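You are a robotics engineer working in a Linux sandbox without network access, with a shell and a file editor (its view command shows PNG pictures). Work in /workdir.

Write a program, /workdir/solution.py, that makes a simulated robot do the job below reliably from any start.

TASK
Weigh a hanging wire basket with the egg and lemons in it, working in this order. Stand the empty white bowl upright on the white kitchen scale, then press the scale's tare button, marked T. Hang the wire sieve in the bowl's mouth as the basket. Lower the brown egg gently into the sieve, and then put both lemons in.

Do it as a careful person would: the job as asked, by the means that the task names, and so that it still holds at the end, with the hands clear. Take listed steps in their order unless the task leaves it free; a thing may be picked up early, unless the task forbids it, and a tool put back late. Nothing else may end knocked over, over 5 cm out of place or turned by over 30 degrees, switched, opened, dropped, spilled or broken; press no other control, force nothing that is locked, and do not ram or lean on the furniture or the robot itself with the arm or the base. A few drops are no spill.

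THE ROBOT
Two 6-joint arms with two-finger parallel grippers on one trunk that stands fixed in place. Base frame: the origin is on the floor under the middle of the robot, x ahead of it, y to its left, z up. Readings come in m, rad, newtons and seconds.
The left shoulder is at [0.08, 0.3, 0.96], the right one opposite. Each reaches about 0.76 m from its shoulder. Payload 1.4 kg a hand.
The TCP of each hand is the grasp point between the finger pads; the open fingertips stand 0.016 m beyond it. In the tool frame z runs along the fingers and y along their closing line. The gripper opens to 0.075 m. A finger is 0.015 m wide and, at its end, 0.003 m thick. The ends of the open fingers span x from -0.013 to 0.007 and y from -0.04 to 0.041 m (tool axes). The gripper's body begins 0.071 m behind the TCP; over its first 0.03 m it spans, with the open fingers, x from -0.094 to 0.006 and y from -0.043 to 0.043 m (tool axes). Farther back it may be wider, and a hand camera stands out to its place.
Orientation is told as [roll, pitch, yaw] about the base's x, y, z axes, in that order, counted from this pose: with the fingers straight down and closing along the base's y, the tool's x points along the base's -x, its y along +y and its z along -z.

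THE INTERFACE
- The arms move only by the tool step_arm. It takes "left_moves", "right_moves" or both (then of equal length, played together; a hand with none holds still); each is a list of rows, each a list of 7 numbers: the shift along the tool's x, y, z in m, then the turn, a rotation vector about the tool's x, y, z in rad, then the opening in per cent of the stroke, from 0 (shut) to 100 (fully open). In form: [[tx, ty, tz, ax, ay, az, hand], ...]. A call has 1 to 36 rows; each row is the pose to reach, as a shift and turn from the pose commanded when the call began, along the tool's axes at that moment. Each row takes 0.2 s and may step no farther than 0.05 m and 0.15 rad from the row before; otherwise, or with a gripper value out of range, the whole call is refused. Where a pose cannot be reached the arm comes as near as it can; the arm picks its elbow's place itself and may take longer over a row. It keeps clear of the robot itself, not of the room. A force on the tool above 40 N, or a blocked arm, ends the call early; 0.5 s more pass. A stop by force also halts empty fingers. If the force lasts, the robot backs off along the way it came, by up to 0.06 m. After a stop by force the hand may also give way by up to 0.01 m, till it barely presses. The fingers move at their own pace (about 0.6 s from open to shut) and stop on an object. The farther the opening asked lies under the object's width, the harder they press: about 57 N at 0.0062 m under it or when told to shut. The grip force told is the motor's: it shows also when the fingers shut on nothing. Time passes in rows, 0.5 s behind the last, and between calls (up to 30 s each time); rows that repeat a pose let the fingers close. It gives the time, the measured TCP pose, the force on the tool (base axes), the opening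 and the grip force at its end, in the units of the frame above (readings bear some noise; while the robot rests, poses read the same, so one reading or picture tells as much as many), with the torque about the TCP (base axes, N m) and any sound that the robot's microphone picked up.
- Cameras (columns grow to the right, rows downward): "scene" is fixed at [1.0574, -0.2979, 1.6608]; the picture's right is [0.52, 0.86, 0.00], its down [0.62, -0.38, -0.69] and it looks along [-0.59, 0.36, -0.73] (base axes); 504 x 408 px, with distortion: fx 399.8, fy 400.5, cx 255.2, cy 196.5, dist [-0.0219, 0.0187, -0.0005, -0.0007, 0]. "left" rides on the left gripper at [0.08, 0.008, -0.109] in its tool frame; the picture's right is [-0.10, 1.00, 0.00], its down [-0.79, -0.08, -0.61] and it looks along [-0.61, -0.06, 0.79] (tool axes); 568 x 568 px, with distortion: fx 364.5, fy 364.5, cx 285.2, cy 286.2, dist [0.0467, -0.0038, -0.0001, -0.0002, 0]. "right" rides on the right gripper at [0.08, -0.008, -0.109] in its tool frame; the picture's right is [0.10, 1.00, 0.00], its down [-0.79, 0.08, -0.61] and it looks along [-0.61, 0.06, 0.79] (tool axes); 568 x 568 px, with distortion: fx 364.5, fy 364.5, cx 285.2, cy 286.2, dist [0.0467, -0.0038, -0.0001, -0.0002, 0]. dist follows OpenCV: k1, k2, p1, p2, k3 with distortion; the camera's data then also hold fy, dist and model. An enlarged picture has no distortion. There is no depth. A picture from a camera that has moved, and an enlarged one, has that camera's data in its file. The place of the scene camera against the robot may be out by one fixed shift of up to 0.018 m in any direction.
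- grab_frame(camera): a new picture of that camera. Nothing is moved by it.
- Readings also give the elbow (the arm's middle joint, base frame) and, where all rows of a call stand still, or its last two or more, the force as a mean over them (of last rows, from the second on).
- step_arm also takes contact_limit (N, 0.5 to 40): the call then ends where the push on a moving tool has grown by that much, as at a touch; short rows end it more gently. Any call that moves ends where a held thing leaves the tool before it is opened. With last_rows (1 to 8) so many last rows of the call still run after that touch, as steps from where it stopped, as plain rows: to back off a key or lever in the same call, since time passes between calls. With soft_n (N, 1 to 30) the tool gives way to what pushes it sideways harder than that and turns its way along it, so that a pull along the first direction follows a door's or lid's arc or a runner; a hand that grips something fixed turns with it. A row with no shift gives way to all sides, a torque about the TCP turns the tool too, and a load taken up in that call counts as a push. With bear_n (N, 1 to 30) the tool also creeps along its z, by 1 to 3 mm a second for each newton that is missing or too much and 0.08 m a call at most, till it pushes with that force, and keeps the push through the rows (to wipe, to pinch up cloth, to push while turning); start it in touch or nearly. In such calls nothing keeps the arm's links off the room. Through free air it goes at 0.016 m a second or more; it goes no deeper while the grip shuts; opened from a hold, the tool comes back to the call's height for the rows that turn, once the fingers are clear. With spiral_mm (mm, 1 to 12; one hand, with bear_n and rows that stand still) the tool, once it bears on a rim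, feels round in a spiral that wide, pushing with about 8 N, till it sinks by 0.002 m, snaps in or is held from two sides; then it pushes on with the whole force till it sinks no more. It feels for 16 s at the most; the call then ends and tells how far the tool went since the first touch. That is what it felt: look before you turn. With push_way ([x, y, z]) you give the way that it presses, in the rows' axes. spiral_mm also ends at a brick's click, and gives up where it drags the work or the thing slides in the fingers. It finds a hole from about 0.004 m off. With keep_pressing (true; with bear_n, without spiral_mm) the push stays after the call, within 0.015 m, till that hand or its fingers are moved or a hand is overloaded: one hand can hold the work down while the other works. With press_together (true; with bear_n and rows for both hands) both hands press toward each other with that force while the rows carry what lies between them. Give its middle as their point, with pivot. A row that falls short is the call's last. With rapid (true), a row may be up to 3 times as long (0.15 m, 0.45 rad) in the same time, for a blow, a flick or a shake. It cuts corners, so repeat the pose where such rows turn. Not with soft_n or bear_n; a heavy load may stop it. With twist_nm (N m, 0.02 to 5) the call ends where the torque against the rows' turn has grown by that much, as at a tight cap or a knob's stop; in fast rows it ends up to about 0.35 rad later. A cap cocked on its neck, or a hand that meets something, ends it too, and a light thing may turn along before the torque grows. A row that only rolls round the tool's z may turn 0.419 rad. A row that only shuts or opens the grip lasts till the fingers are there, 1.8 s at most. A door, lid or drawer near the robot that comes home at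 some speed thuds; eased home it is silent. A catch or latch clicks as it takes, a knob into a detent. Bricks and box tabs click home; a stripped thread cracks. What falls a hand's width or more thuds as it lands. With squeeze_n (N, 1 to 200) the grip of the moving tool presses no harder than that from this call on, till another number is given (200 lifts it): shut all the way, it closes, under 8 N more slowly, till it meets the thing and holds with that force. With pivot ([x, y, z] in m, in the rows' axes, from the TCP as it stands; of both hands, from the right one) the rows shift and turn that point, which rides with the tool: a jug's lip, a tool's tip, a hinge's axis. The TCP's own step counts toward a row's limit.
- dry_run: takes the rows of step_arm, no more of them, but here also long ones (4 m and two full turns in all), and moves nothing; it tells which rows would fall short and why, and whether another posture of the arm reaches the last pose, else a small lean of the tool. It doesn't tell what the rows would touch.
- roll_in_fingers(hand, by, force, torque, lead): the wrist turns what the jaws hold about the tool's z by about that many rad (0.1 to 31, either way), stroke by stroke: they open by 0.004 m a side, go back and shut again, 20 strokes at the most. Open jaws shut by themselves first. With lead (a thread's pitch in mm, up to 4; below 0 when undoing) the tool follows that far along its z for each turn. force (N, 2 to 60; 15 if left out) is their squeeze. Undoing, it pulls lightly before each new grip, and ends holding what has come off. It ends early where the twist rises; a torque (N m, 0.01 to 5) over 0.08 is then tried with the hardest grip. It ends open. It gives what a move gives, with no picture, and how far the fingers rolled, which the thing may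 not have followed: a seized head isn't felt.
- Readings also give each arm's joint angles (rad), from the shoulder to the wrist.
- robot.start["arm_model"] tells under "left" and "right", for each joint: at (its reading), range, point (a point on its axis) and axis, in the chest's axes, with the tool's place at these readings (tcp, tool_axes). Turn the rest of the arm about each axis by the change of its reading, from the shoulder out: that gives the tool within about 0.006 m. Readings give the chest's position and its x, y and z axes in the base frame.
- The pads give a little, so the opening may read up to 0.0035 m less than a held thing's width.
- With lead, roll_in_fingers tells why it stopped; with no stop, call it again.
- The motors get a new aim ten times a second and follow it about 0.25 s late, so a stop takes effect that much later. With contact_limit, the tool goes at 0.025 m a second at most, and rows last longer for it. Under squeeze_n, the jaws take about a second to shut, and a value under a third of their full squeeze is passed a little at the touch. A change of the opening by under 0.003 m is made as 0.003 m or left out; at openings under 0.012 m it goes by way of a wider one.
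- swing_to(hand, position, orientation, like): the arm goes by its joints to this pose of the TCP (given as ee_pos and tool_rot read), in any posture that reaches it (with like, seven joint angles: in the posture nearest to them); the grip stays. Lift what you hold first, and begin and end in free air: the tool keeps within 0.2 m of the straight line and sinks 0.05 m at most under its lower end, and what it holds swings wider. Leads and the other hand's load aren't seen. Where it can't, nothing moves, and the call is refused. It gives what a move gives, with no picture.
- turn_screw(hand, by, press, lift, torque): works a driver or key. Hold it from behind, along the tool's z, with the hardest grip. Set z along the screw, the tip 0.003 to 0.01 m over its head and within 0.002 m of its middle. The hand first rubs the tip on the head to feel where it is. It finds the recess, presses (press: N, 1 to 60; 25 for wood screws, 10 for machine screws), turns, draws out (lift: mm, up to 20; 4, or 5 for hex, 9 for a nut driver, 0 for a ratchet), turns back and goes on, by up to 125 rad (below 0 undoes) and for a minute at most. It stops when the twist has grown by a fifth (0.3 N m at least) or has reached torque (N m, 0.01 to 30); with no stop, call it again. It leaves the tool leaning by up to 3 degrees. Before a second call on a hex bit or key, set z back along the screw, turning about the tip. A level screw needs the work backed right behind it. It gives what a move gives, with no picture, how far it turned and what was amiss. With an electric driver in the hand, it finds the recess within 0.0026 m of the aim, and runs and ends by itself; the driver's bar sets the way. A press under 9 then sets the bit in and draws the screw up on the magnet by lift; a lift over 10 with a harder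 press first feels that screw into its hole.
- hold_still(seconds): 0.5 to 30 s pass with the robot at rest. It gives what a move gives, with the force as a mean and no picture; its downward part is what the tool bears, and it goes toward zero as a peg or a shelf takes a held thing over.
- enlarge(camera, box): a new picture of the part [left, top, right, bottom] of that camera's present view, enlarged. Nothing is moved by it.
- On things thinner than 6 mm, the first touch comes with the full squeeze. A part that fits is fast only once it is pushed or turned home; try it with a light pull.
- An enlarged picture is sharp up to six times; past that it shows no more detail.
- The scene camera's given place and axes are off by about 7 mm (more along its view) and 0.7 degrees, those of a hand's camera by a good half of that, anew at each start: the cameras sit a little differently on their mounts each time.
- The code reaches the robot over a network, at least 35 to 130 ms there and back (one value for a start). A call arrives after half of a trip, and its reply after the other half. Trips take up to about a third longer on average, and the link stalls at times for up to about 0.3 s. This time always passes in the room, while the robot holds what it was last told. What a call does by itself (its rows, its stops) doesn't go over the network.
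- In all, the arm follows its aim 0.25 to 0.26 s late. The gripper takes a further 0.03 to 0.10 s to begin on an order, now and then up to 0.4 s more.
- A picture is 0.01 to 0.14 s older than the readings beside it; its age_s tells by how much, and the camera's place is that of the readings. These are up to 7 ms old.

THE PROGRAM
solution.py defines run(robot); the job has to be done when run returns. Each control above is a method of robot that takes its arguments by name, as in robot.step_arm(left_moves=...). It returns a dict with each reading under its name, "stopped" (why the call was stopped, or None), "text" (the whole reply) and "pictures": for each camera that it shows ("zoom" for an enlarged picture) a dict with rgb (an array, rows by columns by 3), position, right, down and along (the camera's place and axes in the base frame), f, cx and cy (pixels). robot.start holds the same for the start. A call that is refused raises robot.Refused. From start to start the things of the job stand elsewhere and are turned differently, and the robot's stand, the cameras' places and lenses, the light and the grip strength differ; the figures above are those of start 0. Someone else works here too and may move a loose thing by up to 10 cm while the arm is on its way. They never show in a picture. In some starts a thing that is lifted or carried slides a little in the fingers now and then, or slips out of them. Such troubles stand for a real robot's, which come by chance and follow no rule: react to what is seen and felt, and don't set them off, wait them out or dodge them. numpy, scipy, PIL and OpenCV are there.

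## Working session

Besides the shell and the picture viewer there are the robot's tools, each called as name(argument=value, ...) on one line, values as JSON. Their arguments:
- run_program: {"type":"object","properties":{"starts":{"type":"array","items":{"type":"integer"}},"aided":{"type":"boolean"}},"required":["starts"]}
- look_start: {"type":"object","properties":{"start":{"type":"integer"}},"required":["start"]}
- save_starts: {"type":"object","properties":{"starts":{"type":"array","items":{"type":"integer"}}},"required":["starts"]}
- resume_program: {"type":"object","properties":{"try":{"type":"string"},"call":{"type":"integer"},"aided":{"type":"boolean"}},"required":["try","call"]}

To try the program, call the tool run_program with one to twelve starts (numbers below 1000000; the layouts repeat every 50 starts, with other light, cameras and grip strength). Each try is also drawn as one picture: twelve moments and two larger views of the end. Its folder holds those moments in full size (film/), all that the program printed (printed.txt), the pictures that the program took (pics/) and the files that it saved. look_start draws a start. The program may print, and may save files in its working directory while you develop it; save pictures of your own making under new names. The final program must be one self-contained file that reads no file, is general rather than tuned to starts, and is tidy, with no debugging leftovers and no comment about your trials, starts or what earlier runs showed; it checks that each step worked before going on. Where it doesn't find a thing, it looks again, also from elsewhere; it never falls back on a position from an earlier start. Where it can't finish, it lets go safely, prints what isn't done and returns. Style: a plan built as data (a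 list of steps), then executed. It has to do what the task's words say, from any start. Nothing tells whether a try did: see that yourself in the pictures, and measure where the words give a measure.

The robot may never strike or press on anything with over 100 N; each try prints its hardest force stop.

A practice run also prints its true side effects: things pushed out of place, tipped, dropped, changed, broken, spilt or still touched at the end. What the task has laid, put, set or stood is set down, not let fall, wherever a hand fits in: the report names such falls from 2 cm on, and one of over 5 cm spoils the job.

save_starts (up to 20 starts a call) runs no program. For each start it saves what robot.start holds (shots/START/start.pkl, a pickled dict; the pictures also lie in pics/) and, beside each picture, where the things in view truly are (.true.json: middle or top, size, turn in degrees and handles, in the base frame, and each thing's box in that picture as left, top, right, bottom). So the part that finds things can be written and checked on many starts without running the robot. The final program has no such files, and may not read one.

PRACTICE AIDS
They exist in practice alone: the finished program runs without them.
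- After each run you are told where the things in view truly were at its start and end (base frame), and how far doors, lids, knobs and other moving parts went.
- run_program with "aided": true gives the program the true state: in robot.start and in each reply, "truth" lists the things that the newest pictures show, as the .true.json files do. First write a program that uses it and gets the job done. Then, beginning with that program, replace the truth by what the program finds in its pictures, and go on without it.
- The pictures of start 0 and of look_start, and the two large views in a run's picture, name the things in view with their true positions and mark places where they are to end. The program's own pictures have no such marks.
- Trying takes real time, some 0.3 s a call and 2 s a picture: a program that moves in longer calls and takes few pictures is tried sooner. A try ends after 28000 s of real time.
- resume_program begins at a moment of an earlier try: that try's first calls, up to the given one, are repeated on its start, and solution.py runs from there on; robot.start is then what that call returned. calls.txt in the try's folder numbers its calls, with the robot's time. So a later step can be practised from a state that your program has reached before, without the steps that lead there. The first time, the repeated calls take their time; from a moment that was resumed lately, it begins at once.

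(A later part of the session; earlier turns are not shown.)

```bash
cd /workdir; cat src/a_geometry.py src/b_shapes.py
```

```text
"""Weigh an egg and two lemons in a wire sieve that hangs in a bowl on a kitchen scale.

The things are found by fitting their outlines to the pictures. One least-squares estimate
holds their poses together with the errors of the cameras and the joints, so every look also
calibrates the robot. Grasps, set-downs and paths are searched for within reach and clear of
the things. The job itself is the list PLAN at the end of the file.

Lengths are in metres and angles in radians. A pose is a 4 x 4 matrix in the base frame.
"""
from collections import Counter, namedtuple
from contextlib import suppress
from dataclasses import dataclass

import cv2
import numpy as np
from scipy.ndimage import gaussian_filter1d, map_coordinates
from scipy.spatial.transform import Rotation

COUNTER = 0.90                                  # height of the worktop
WORK_MIDDLE, WORK_SPAN = (0.56, 0.02), (0.28, 0.52)    # the part of it that the arms can reach
SIDES = {"left": 1, "right": -1}
X, Y, Z = range(3)
UP = np.array([0.0, 0.0, 1.0])
DEG = np.pi / 180


class Setback(Exception):
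    """Something did not go as planned; the step has to begin again."""


# ---------------------------------------------------------------- poses

def shift(x=0.0, y=0.0, z=0.0):
    """Translation; with arrays, a batch of them."""
    offset = np.stack(np.broadcast_arrays(x, y, z), -1)
    pose = np.tile(np.eye(4), offset.shape[:-1] + (1, 1))
    pose[..., :3, 3] = offset
    return pose


def spin(axis, angle):
    """Rotation about X, Y or Z; with an array, a batch of them."""
    pose = np.tile(np.eye(4), np.shape(angle) + (1, 1))
    i, j = (axis + 1) % 3, (axis + 2) % 3
    pose[..., i, i] = pose[..., j, j] = np.cos(angle)
    pose[..., j, i] = np.sin(angle)
    pose[..., i, j] = -np.sin(angle)
    return pose


def pointing(heading, tilt):
    """Tool with level closing line whose fingers lean from straight down toward heading."""
    return spin(Z, heading) @ spin(Y, np.pi - tilt)


def moved(pose, offset):
    pose = pose.copy()
    pose[..., :3, 3] += offset
    return pose


def place(pose, points):
    """Points given in the pose's frame, told in the frame around it."""
    return points @ np.swapaxes(pose[..., :3, :3], -1, -2) + pose[..., None, :3, 3]


def nudged(pose, twist):
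    """The pose shifted by twist[:3] and turned about its own origin by twist[3:]."""
    pose = moved(pose, twist[:3])
    pose[:3, :3] = Rotation.from_rotvec(twist[3:]).as_matrix() @ pose[:3, :3]
    return pose


def gap(goal, pose):
    """The twist that nudges pose onto goal."""
    turn = Rotation.from_matrix(goal[:3, :3] @ pose[:3, :3].T).as_rotvec()
    return np.r_[goal[:3, 3] - pose[:3, 3], turn]


def is_near(one, other, length, angle):
    twist = gap(one, other)
    return norm(twist[:3]) < length and norm(twist[3:]) < angle


def lever(arm):
    """Maps a twist about one point to the same twist about the point that lies arm from it."""
    matrix = np.eye(6)
    matrix[:3, 3:] = np.cross(np.eye(3), arm).T
    return matrix


def both(rotation):
    """Turns the two halves of a twist."""
    return np.kron(np.eye(2), rotation[:3, :3])


def yaw_of(pose):
    return np.arctan2(pose[..., 1, 0], pose[..., 0, 0])


def tilt_of(pose):
    return np.arccos(np.clip(pose[..., 2, 2], -1, 1))


inverse, norm = np.linalg.inv, np.linalg.norm


# ---------------------------------------------------------------- the arm's build

UPPER_ARM, FOREARM, WRIST = 0.264, 0.2522, 0.074
TOOL_OFFSET = (0.0433, 0.0, 0.1666)
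JOINT_AXES = (Z, Y, Y, Y, X, Z)
JOINT_LOW = np.array([-2.5, -1.53, 0.0, -1.29, -1.53, -2.05])
JOINT_HIGH = np.array([2.5, 2.05, 2.81, 1.77, 1.53, 2.05])
STROKE = 0.075


def arm_base(side):
    return np.array([0.06, 0.3 * SIDES[side], 0.96])


def links(side, joints):
    """The frames at the six joints, and the tool's as the seventh."""
    steps = (arm_base(side), (0.02, 0, 0), (0, 0, UPPER_ARM), (0, 0, FOREARM), (0, 0, WRIST), (0, 0, 0))
    frames, pose = [], np.eye(4)
    for k, (step, axis) in enumerate(zip(steps, JOINT_AXES)):
        pose = pose @ shift(*step) @ spin(axis, joints[..., k])
        frames.append(pose)
    return frames + [pose @ shift(*TOOL_OFFSET)]


def tool_at(side, joints):
    return links(side, joints)[-1]


def joints_for(side, pose):
    """Elbow-up joint angles for a tool pose, and the length by which the arm could still stretch."""
    wrist = (pose @ inverse(shift(*TOOL_OFFSET)))[..., :3, 3] - arm_base(side)
    swing = np.arctan2(wrist[..., 1], wrist[..., 0])
    local = spin(Z, -swing) @ pose
    pitch = np.arctan2(local[..., 0, 2], local[..., 2, 2]) % (2 * np.pi)
    hand = spin(Y, -pitch) @ local
    out = np.hypot(wrist[..., 0], wrist[..., 1]) - 0.02 - WRIST * np.sin(pitch)
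    up = wrist[..., 2] - WRIST * np.cos(pitch)
    length = np.hypot(out, up)
    elbow = np.arccos(np.clip((length ** 2 - UPPER_ARM ** 2 - FOREARM ** 2) / (2 * UPPER_ARM * FOREARM), -1, 1))
    shoulder = np.arctan2(out, up) - np.arctan2(FOREARM * np.sin(elbow), UPPER_ARM + FOREARM * np.cos(elbow))
    joints = np.stack([swing, shoulder, elbow, pitch - shoulder - elbow, -np.arcsin(hand[..., 1, 2]),
                       np.arctan2(-hand[..., 0, 1], hand[..., 0, 0])], -1)
    return joints, UPPER_ARM + FOREARM - length


# Cross sections of a finger from tip to root: tool z, its edge on the -x side, its thickness.
FINGER = np.array([[0.016, -0.006, 0.003], [0.0, -0.020, 0.006], [-0.020, -0.038, 0.011],
                   [-0.037, -0.056, 0.019], [-0.050, -0.076, 0.026], [-0.057, -0.095, 0.027],
                   [-0.070, -0.095, 0.027]])
FINGER_EDGE = 0.007                             # its straight edge, on the +x side


def block(low, high, counts=(2, 2, 2)):
    """A grid of points through a box."""
    return np.stack(np.meshgrid(*map(np.linspace, low, high, counts)), -1).reshape(-1, 3)


def ring(radius, height=0.0, count=90):
    angle = np.linspace(0, 2 * np.pi, count)
    return np.c_[radius * np.cos(angle), radius * np.sin(angle), np.full(count, height)]


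def balls(points, radius):
    """Rows of x, y, z and radius: the form in which a body is tested for clearance."""
    return np.c_[points, np.full(len(points), radius)]


def hand_parts(opening):
    """Points on the hand in the tool frame, as a list of roughly convex parts."""
    finger = []
    for z in np.linspace(0.016, -0.070, 12):
        edge, thickness = (np.interp(-z, -FINGER[:, 0], FINGER[:, k]) for k in (1, 2))
        across = int((FINGER_EDGE - edge) / 0.02) + 2
        finger.append(block((edge, opening / 2, z), (FINGER_EDGE, opening / 2 + thickness, z), (across, 2, 1)))
    finger = np.concatenate(finger)
    rails = np.r_[block((-0.096, -0.043, -0.088), (0.006, 0.043, -0.066), (2, 7, 2)),
                  block((-0.08, -0.043, -0.088), (-0.01, 0.043, -0.088), (5, 2, 1))]
    motor = np.concatenate([ring(0.03, z, 9)[:-1] for z in (-0.105, -0.13, -0.16, -0.195)]) - (TOOL_OFFSET[0], 0, 0)
    stalk = block((0.0, 0, -0.12), (0.07, 0, -0.118), (9, 1, 1))
    camera = block((0.072, -0.018, -0.13), (0.1, 0.018, -0.102), (3, 3, 3))
    return [finger, finger * (1, -1, 1), rails, motor, stalk, camera]


def hand_body(opening):
    return np.concatenate(list(map(balls, hand_parts(opening), (0, 0, 0.002, 0.004, 0.006, 0))))


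def link_parts(side, joints):
    """Points around the upper arm, the forearm and the wrist in the base frame."""
    frames = links(side, joints)
    return [place(frames[1], block((-0.04, -0.04, -0.1), (0.04, 0.04, UPPER_ARM + 0.04))),
            place(frames[2], block((-0.1, -0.04, -0.04), (0.035, 0.04, 0.06))),
            place(frames[2], block((-0.06, -0.035, 0.04), (0.035, 0.035, FOREARM + 0.035))),
            place(frames[3], block((-0.095, -0.035, 0.03), (0.03, 0.035, WRIST + 0.035)))]


# ---------------------------------------------------------------- the things' shapes

LIGHT, DARK, WIRE = 1, -1, 0                    # what an edge encloses, or that it is a thin wire
WIRE_RADIUS = 0.0018


def strokes(line, count, kind):
    """A line, running anticlockwise round what it encloses, cut into strokes of five points."""
    line = np.asarray(line, float)
    run = np.r_[0, np.cumsum(norm(np.diff(line, axis=0), axis=1))]
    at = (np.arange(count * 5) + 0.5) * run[-1] / (count * 5)
    points = np.stack([np.interp(at, run, line[:, k]) for k in range(3)], -1)
    return points.reshape(count, 5, 3), np.full(count, kind)


def joined(*parts):
    return tuple(np.concatenate(column) for column in zip(*parts))


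def rounded_box(length, width, radius, height):
    arcs = ring(radius, height, 49)[:-1]
    corners = np.repeat([(1, 1, 0), (-1, 1, 0), (-1, -1, 0), (1, -1, 0)], 12, axis=0)
    line = arcs + corners * (length / 2 - radius, width / 2 - radius, 0)
    return np.r_[line, line[:1]]


def box_distance(points, middle, half):
    beyond = np.abs(points - np.float32(middle)) - np.float32(half)
    return norm(np.maximum(beyond, 0), axis=-1) + np.minimum(beyond.max(-1), 0)


class Shell:
    """A thin wall of revolution, given by its middle line as (radius, height) pairs."""

    def __init__(self, profile, thickness):
        self.profile = np.array(profile)
        line = strokes(np.c_[self.profile, self.profile[:, 0] * 0], 40, WIRE)[0].reshape(-1, 3)[:, :2]
        cells = np.stack(np.mgrid[0:0.2:0.001, -0.1:0.2:0.001], -1)
        nearest = np.min([norm(cells - point, axis=-1) for point in line], axis=0)
        self.table = np.float32(nearest - thickness / 2)
        self.body = balls(np.concatenate([ring(r, h, 19)[:-1] for r, h in self.profile[1:]]), thickness / 2)

    def distance(self, points):
        row = np.hypot(points[..., 0], points[..., 1]) * 1000 + 0.5
        column = points[..., 2] * 1000 + 100.5
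        return self.table[np.minimum(row, 199).astype(int), np.clip(column, 0, 299).astype(int)]


class Shape:
    """What is known of a kind of thing. Its frame has z up and x along its length."""
    channel = "grey"            # the picture's channel that shows its outline
    stance = np.eye(4)          # its pose when it stands on a flat top at the origin
    leanings = ()               # other ways in which it can lie there
    period = 2 * np.pi          # the turn after which it looks the same
    yaw_step = 5 * DEG
    turn = 1.0                  # how far it may be turned when it is first seen
    slack = 0.0007              # how well its outline is known
    wobble = 0.3 * DEG          # how well its stance is known
    telling = 0.35              # the share of its outline that has to be in sight to know it
    fair, sure = 0.55, 0.7      # the shares of that which the picture has to bear out

    def colour_fits(self, colour):
        return True


class Scale(Shape):
    height, size = 0.018, 0.14
    pan = shift(0.018, 0, height)
    button = shift(-0.0855, -0.055, height + 0.003)
    display = shift(-0.085, 0, height)
    edges = joined(strokes(rounded_box(0.2196, 0.17, 0.02, height), 64, LIGHT),
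                   strokes(place(display, rounded_box(0.0238, 0.0604, 0.0003, 0)), 24, DARK),
                   strokes(place(button, ring(0.009, -0.001)), 12, DARK))
    patch = place(pan, ring(0.04, count=9))

    def outline(self, eye):
        points, kinds = self.edges
        facing = (np.cross(points[:, -1] - points[:, 0], UP) * (eye - points[:, 2])).sum(1) > 0
        return points - np.where(facing, 0.0033, 0.0005)[:, None, None] * (kinds == LIGHT)[:, None, None] * UP, kinds

    def distance(self, points):
        return box_distance(points, (0, 0, self.height / 2), (0.11, 0.085, self.height / 2))


class Bowl(Shape):
    height, size = 0.067, 0.09
    yaw_step, turn = 2 * np.pi, 0.01
    wall = Shell([(0, 0.002), (0.032, 0.002), (0.046, 0.013), (0.0575, 0.026), (0.0655, 0.041),
                  (0.070, 0.055), (0.0725, 0.066)], 0.004)
    body = wall.body
    patch = ring(0.045, height, 9)

    def outline(self, eye):
        return strokes(ring(0.0743, self.height), 60, LIGHT)

    def distance(self, points):
        return self.wall.distance(points)

    def colour_fits(self, colour):
        return abs(colour[0] - colour[2]) < 0.06


class Sieve(Shape):
    """The x axis runs from the handle to the hook."""
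    height, size, radius = 0.0815, 0.17, 0.0858
    stance = spin(Y, -6.5 * DEG)
    leanings = (shift(z=0.007) @ spin(Y, -15 * DEG), shift(z=0.012) @ spin(Y, -23 * DEG))
    yaw_step, slack, wobble = 2.5 * DEG, 0.0012, 1.5 * DEG
    wall = Shell([(0, 0.002), (0.033, 0.002), (0.051, 0.011), (0.061, 0.021), (0.071, 0.04),
                  (0.076, 0.057), (0.081, 0.07), (0.0845, 0.081)], 0.005)
    prong = np.array([(-0.088, 0.017, height), (-0.12, 0.0095, height), (-0.226, 0.0117, height),
                      (-0.232, 0.008, height), (-0.235, 0, height)])
    edges = joined(strokes(ring(radius, height), 56, WIRE), strokes(prong, 22, WIRE),
                   strokes(prong * (1, -1, 1), 22, WIRE))
    body = np.r_[wall.body, balls(edges[0][56::3, 2], 0.002), balls([(0.1, 0, height)], 0.012)]
    patch = ring(0.045, height, 9)

    def outline(self, eye):
        return self.edges

    def distance(self, points):
        handle = box_distance(points, (-0.162, 0, self.height), (0.075, 0.013, 0.002))
        hook = box_distance(points, (0.098, 0, self.height), (0.012, 0.016, 0.003))
        return np.minimum(self.wall.distance(points), np.minimum(handle, hook))


class Fruit(Shape):
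    """An egg or a lemon: an ellipsoid about its middle."""
    height, period, yaw_step, wobble = 0.0, np.pi, 30 * DEG, 4 * DEG
    telling, fair = 0.22, 0.4

    def __init__(self, channel, length, width, slack, warmth):
        self.channel, self.slack, self.warmth = channel, slack, warmth
        self.radius, self.size = width / 2, length * 0.75
        self.axes = np.array([length, width, width]) / 2
        self.stance = shift(z=self.radius)
        self.body = np.array([(along * length, 0, 0, thick * width) for along, thick in
                              ((-0.45, 0.12), (-0.2, 0.4), (0, 0.5), (0.2, 0.4), (0.45, 0.12))])
        self.patch = np.r_[ring(0.7 * self.radius, count=9), ring(0.4 * self.radius, 0.6 * self.radius, 9)]

    def outline(self, eye):
        sight = eye / self.axes
        far = max(norm(sight), 1.1)
        facing = spin(Z, np.arctan2(sight[1], sight[0])) @ spin(Y, np.arccos(sight[2] / norm(sight)))
        return strokes(place(facing, ring(np.sqrt(1 - far ** -2), 1 / far)) * self.axes, 32, LIGHT)

    def distance(self, points):
        axes = np.float32(self.axes)
        level = norm(points / axes, axis=-1) + 1e-6
        return (level - 1) * level / (norm(points / axes ** 2, axis=-1) + 1e-4)

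    def colour_fits(self, colour):
        warmth = colour[0] - colour[2]
        return self.warmth[0] < warmth < self.warmth[1] and colour[0] - colour[1] > 0.05


class Fingers(Shape):
    """The open fingers as their own camera sees them."""
    slack, size = 0.0004, 0.08
    outer = np.array([(0.006, 0.0232, -0.051), (0.006, 0.0180, -0.038), (0.006, 0.0107, -0.021),
                      (0.006, 0.0063, -0.009), (0.006, 0.0046, 0.002), (0.006, 0.0023, 0.0145)])
    inner = np.array([(0.006, 0.0, 0.015), (-0.006, 0.0, 0.014), (-0.030, 0.0005, -0.013), (-0.045, 0.002, -0.028)])

    def __init__(self, opening):
        points, kinds = joined(strokes(self.outer, 16, DARK), strokes(self.inner, 12, DARK),
                               strokes([self.outer[-1], self.inner[0]], 2, DARK))
        points = points + (0, opening / 2, 0)
        self.edges = joined((points, kinds), (points[:, ::-1] * (1, -1, 1), kinds))

    def outline(self, eye):
        return self.edges


SCALE, BOWL, SIEVE = Scale(), Bowl(), Sieve()
EGG = Fruit("brown", 0.055, 0.042, slack=0.0014, warmth=(0.11, 0.27))
LEMON = Fruit("yellow", 0.076, 0.057, slack=0.002, warmth=(0.27, 0.7))
THINGS = {"scale": SCALE, "bowl": BOWL, "sieve": SIEVE, "egg": EGG, "first lemon": LEMON, "second lemon": LEMON}
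```

```bash
cd /workdir; cat src/c_vision.py src/d_world.py
```

```text
# ---------------------------------------------------------------- pictures

class View:
    """One picture, with what is needed to measure in it."""

    def __init__(self, source, picture, white):
        self.source, self.picture = source, picture
        rgb = np.float32(picture["rgb"]) / np.float32(white)
        self.colour = rgb / (rgb.sum(-1, keepdims=True) + 12)
        red, green, blue = np.moveaxis(self.colour, -1, 0)
        yellow = cv2.GaussianBlur(green - blue, (0, 0), 0.7)
        near_yellow = np.maximum(cv2.dilate(yellow, np.ones((5, 5))) - 0.13, 0)
        self.channels = {"grey": np.log(rgb.mean(-1) + 10),
                         "yellow": 4 * np.clip(yellow, 0.09, 0.2),
                         "brown": 6 * np.clip(red - green - near_yellow, 0.02, 0.085)}
        self.hidden = np.zeros(rgb.shape[:2], np.uint8)
        self.told = camera_pose(picture)

    def pixels(self, points):
        """Where points of the camera's frame show."""
        depth = np.maximum(points[..., 2], 1e-3)
        x, y = points[..., 0] / depth, points[..., 1] / depth
        k1, k2, p1, p2, k3 = self.picture.get("dist", np.zeros(5))
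        r2 = np.minimum(x * x + y * y, 2.5)
        gain = 1 + r2 * (k1 + r2 * (k2 + r2 * k3))
        x, y = x * gain + 2 * p1 * x * y + p2 * (r2 + 2 * x * x), y * gain + p1 * (r2 + 2 * y * y) + 2 * p2 * x * y
        f = self.picture["f"]
        pixels = np.stack([f * x + self.picture["cx"], self.picture.get("fy", f) * y + self.picture["cy"]], -1)
        return np.clip(pixels, -5000, 5000)

    def hide(self, points, border):
        """Mask out a convex body, given by points of the camera's frame."""
        points = points[points[:, 2] > 0.01]
        if len(points) > 2:
            hull = cv2.convexHull(np.int32(self.pixels(points)))
            cv2.fillConvexPoly(self.hidden, hull, 1)
            cv2.polylines(self.hidden, [hull], True, 1, 2 * border)

    def shows(self, pixels):
        return sample(self.hidden, pixels, order=0, outside=1) == 0


def camera_pose(picture):
    pose = shift(*picture["position"])
    pose[:3, :3] = Rotation.from_matrix(np.c_[picture["right"], picture["down"], picture["along"]]).as_matrix()
    return pose


def sample(image, pixels, order=1, outside=None):
    return map_coordinates(image, [pixels[..., 1], pixels[..., 0]], order=order,
                           mode="nearest" if outside is None else "constant", cval=outside or 0)


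def white_of(view, camera):
    """The camera's colour cast, taken from the grey worktop."""
    top = block((0.42, -0.35, COUNTER), (0.85, 0.35, COUNTER), (60, 90, 1))
    pixels = view.pixels(place(inverse(camera), top))
    column, row = np.int32(pixels[view.shows(pixels)]).T
    colour = np.median(view.colour[row, column], axis=0) if len(row) > 100 else np.ones(3)
    return colour / colour.mean()


def scan(view, camera, shape, guess, span, count):
    """The likeliest poses of a shape near a guess, from edges in the picture laid flat at its height."""
    cell, eye, level = 0.002, camera[:3, 3], guess[2, 3] + shape.height
    templates = []
    for yaw in (np.arange(0, shape.period, shape.yaw_step) + shape.period / 2) % shape.period - shape.period / 2:
        pose = nudged(guess, np.r_[0, 0, 0, 0, 0, yaw])
        points, kinds = shape.outline((inverse(pose) @ camera)[:3, 3])
        rays = place(pose, points) - eye
        flat = (eye + rays * (level - eye[2]) / np.minimum(rays[..., 2:], -0.01) - guess[:3, 3]) @ (1, 1j, 0)
        templates.append((pose, flat[:, 2] / cell, np.exp(1j * np.angle(flat[:, -1] - flat[:, 0])) / 1j, kinds))
    half = int(min(max(np.abs(spots).max() for _, spots, _, _ in templates), 200)) + 2
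    rows, columns = (int(reach / cell) + half for reach in span)
    ground = np.dstack([*np.mgrid[-rows:rows + 1, -columns:columns + 1] * cell + guess[:2, 3, None, None],
                        np.full((2 * rows + 1, 2 * columns + 1), level)])
    pixels = view.pixels(place(inverse(camera), ground))
    grey = shape.channel == "grey"
    blur = max(0.5, 0.4 * cell * view.picture["f"] / norm(guess[:3, 3] - eye))
    image = sample(cv2.GaussianBlur(view.channels[shape.channel], (0, 0), blur), pixels)
    down, across = np.gradient(cv2.GaussianBlur(image, (0, 0), 0.5))
    slope = -(down + 1j * across) * cv2.erode(np.uint8(view.shows(pixels)), np.ones((3, 3)))
    slope /= np.sqrt(cv2.GaussianBlur(np.abs(slope) ** 2, (0, 0), 2.5)) + (0.005 if grey else 0.1)
    lines = slope * np.exp(1j * np.angle(slope)) * grey
    field = cv2.GaussianBlur(np.float32(np.dstack([slope.real, slope.imag, lines.real, lines.imag])), (0, 0), 1)
    scores = []
    for _, spots, normals, kinds in templates:
        steps, wires = 0.8 * normals * kinds, normals ** 2
        template = np.zeros((2 * half + 1, 2 * half + 1, 4), np.float32)
        at = np.clip(np.int32(np.round([spots.real, spots.imag])) + half, 0, 2 * half)
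        np.add.at(template, tuple(at), np.c_[steps.real, steps.imag, wires.real, wires.imag])
        scores.append(cv2.matchTemplate(field, template, cv2.TM_CCORR))
    scores, found = np.array(scores), []
    for _ in range(count):
        turn, row, column = np.unravel_index(scores.argmax(), scores.shape)
        found.append(moved(templates[turn][0], np.array([row + half - rows, column + half - columns, 0]) * cell))
        turns = np.arange(turn - 3, turn + 4) % len(templates)
        scores[turns, max(row - 18, 0):row + 19, max(column - 18, 0):column + 19] = -np.inf
    return found


def edge_offsets(view, image, pixels, normals, kinds, wire_width, reach):
    """How far along each stroke's normal the picture has the edge, and whether it has one."""
    steps = np.arange(-reach - 4, reach + 4.1, 0.5)
    probes = pixels[:, :, None] + steps[:, None] * normals[:, None, None]
    slopes = -2 * gaussian_filter1d(sample(image, probes), 1.5, axis=2, order=1)
    slope, texture = slopes.mean(1), 0.5 * gaussian_filter1d(slopes.std(1), 2, axis=1)
    window = np.exp(-0.5 * ((steps[:, None] - steps) / np.clip(wire_width, 1, 8)[:, None, None]) ** 2)
    ridge = np.einsum("sij,sj->si", window, np.abs(slope) - texture) / window[:, len(steps) // 2].sum(1, keepdims=True)
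    response = np.where(kinds[:, None] == WIRE, ridge, slope * kinds[:, None] - texture)
    response *= view.shows(probes[:, 2])
    liking = np.tanh(response / 0.1) * np.exp(-0.5 * (steps / reach) ** 2)
    peak = (response[:, 1:-1] > response[:, :-2]) & (response[:, 1:-1] >= response[:, 2:])
    at = np.argmax(np.where(peak, liking[:, 1:-1], -1), axis=1) + 1
    before, top, after = (response[np.arange(len(at)), at + k] for k in (-1, 0, 1))
    offsets = steps[at] + 0.25 * np.clip((before - after) / np.minimum(before - 2 * top + after, -1e-9), -1, 1)
    return offsets, (top > 0.008) & peak.any(1)


@dataclass
class Sighting:
    """A thing's pose in a camera's frame. root @ gap(true pose, relative) should equal target."""
    view: View
    relative: np.ndarray
    root: np.ndarray
    target: np.ndarray
    shown: float                # the share of the outline that nothing hides
    match: float                # the share of that which the picture bears out
    guess: np.ndarray = None    # the pose in the base frame from which it was traced


def trace(view, shape, relative, covariance, reach, blocked=None):
    """Draw a shape's outline onto the picture's edges, beginning reach pixels around a guess."""
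    start, prior, f = relative, inverse(covariance), view.picture["f"]
    image = view.channels[shape.channel]
    for reach in np.geomspace(max(reach, 3), 2.5, 7):
        points, kinds = shape.outline(inverse(relative)[:3, 3])
        points = place(relative, points)
        pixels, middle = view.pixels(points), points[:, 2]
        along = pixels[:, -1] - pixels[:, 0]
        normals = along[:, ::-1] * (-1, 1) / (norm(along, axis=1, keepdims=True) + 1e-9)
        depth = np.maximum(middle[:, 2], 0.01)
        shown = view.shows(pixels).all(1)
        if blocked:
            shown &= ~blocked(middle)
        offsets, found = edge_offsets(view, image, pixels, normals, kinds, WIRE_RADIUS * f / depth, reach)
        pull = np.c_[normals, -(normals * middle[:, :2]).sum(1) / depth] * (f / depth)[:, None]
        slopes = np.c_[pull, np.cross(middle - relative[:3, 3], pull)]
        noise = np.hypot(0.5, 0.6 * shape.slack * f / depth)
        step = np.zeros(6)
        for _ in range(4):
            misses = offsets - slopes @ step
            weights = (found & shown) / (1 + (misses / np.maximum(noise, reach / 3)) ** 2) ** 2 / (2 * noise) ** 2
            information = slopes.T @ (weights[:, None] * slopes)
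            evidence = slopes.T @ (weights * offsets)
            step = np.linalg.solve(information + prior, evidence + prior @ gap(start, relative))
        relative = nudged(relative, step)
    agrees = found & shown & (np.abs(offsets - slopes @ step) < 1.8 * noise)
    values, vectors = np.linalg.eigh(information)
    root = np.sqrt(np.maximum(values, 1e-6))[:, None] * vectors.T
    target = np.linalg.solve(root.T, evidence - information @ step)
    unknown = np.diag(np.r_[[shape.slack] * 3, [0.004] * 3] ** 2)
    unknown[:3, :3] += np.outer(relative[:3, 3], relative[:3, 3]) * (0.5 * shape.slack / shape.size) ** 2
    soften = inverse(np.linalg.cholesky(np.eye(6) + root @ unknown @ root.T))
    return Sighting(view, relative, soften @ root, soften @ target, shown.mean(), agrees.sum() / max(shown.sum(), 1))


# ---------------------------------------------------------------- the estimate

SAG = 0.25 * DEG                                # the part of a joint's error that changes with posture


def read_pose(reply, side):
    pose = shift(*reply[side + "_ee_pos"])
    pose[:3, :3] = Rotation.from_euler("xyz", reply[side + "_tool_rot"]).as_matrix()
    return pose @ spin(Y, np.pi)


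def spread_of(across, up, tilt, turn):
    return np.array([across, across, up, tilt, tilt, turn])


class World:
    """A Kalman filter over the things' poses and the errors of the cameras and joints.

    A thing's pose is kept in the base frame, or in the tool's frame while a hand holds it.
    """

    def __init__(self, start):
        spreads = {"scene": spread_of(0.012, 0.012, 0.8 * DEG, 0.8 * DEG)}
        for side in SIDES:
            spreads[side, "offset"] = np.full(6, 2 * DEG)
            spreads[side, "sag"] = np.full(6, SAG)
            spreads[side, "mount"] = spread_of(0.005, 0.005, 0.4 * DEG, 0.4 * DEG)
        self.errors = {key: np.zeros(6) for key in spreads}
        spreads.update({name: np.ones(6) for name in THINGS})
        self.slot = {key: slice(6 * k, 6 * k + 6) for k, key in enumerate(spreads)}
        self.covariance = np.diag(np.concatenate(list(spreads.values())) ** 2)
        self.mounts = {side: inverse(read_pose(start, side)) @ camera_pose(start["pictures"][side]) for side in SIDES}
        self.readings, self.openings = {}, {}
        self.poses, self.holders, self.spreads = {}, {}, {}
        self.origins = {}                       # where each thing stood when it was last picked up
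        self.note(start)

    def note(self, reply):
        """Take in the arms' readings."""
        for side in SIDES:
            self.note_tool(side, read_pose(reply, side))
            self.openings[side] = reply[side + "_grip_width"]

    def note_tool(self, side, reading):
        joints = joints_for(side, reading)[0]
        kept = np.exp(-norm(joints - self.readings.get(side, joints)) / 0.8)
        self.errors[side, "sag"] *= kept
        self.loosen((side, "sag"), kept, np.full(6, SAG) * np.sqrt(1 - kept ** 2))
        self.readings[side] = joints

    def loosen(self, key, kept, spread):
        slot = self.slot[key]
        self.covariance[slot] *= kept
        self.covariance[:, slot] *= kept
        self.covariance[slot, slot] += np.diag(spread ** 2)

    def put(self, name, pose, spread, holder=None):
        """Begin anew with a thing that has come to rest, or into a hand, at about this pose."""
        self.poses[name] = inverse(self.tool(holder)) @ pose if holder else pose
        self.holders[name], self.spreads[name] = holder, spread
        self.loosen(name, 0, spread)
        if holder:
            slot, pivot = self.slot[name], lever(self.poses[name][:3, 3])
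            self.covariance[slot, slot] = pivot @ self.covariance[slot, slot] @ pivot.T

    def forget(self, name):
        for table in (self.poses, self.holders):
            table.pop(name, None)

    def offset(self, side):
        return self.errors[side, "offset"] + self.errors[side, "sag"]

    def joints(self, side):
        return self.readings[side] + self.offset(side)

    def tool(self, side):
        return tool_at(side, self.joints(side))

    def pose(self, name):
        holder = self.holders[name]
        return self.tool(holder) @ self.poses[name] if holder else self.poses[name]

    def mount(self, side):
        return nudged(self.mounts[side], self.errors[side, "mount"])

    def camera(self, view):
        if view.source == "scene":
            return nudged(view.told, self.errors["scene"])
        return self.tool(view.source) @ self.mount(view.source)

    def slopes(self, key, side, point):
        """The twist at a point per change of the state: of its part key, carried by an arm or not."""
        slopes = np.zeros((6, len(self.covariance)))
        slopes[:, self.slot[key]] = both(self.tool(side)) if side else np.eye(6)
        if side:
            frames = links(side, self.joints(side))
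            columns = [np.r_[np.cross(frame[:3, axis], point - frame[:3, 3]), frame[:3, axis]]
                       for frame, axis in zip(frames, JOINT_AXES)]
            slopes[:, self.slot[side, "offset"]] = slopes[:, self.slot[side, "sag"]] = np.transpose(columns)
        return slopes

    def expect(self, view, name):
        """A thing's pose in the frame of a view's camera, and its slopes. No name means the camera's own hand."""
        side = view.source if view.source in SIDES else None
        camera = self.camera(view)
        pose = self.pose(name) if name else self.tool(side)
        of_camera = self.slopes((side, "mount") if side else "scene", side, camera[:3, 3])
        of_thing = self.slopes(name or (side, "sag"), self.holders[name] if name else side, pose[:3, 3])
        return inverse(camera) @ pose, both(camera).T @ (of_thing - lever(pose[:3, 3] - camera[:3, 3]) @ of_camera)

    def doubt(self, view, name):
        slopes = self.expect(view, name)[1]
        return slopes @ self.covariance @ slopes.T

    def weigh(self, sighting, name):
        """What is new in a sighting, its slopes, and the inverse of its covariance."""
        relative, slopes = self.expect(sighting.view, name)
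        slopes = sighting.root @ slopes
        news = sighting.target - sighting.root @ gap(relative, sighting.relative)
        return news, slopes, inverse(slopes @ self.covariance @ slopes.T + np.eye(6))

    def surprise(self, sighting, name):
        news, _, weight = self.weigh(sighting, name)
        return np.sqrt(news @ weight @ news)

    def learn(self, sighting, name):
        applied = np.zeros(len(self.covariance))
        for _ in range(3):
            news, slopes, weight = self.weigh(sighting, name)
            gain = self.covariance @ slopes.T @ weight
            step = gain @ (news + slopes @ applied) - applied
            applied += step
            for key in self.errors:
                self.errors[key] += step[self.slot[key]]
            for key in self.poses:
                self.poses[key] = nudged(self.poses[key], step[self.slot[key]])
        covariance = self.covariance - gain @ slopes @ self.covariance
        self.covariance = (covariance + covariance.T) / 2
```

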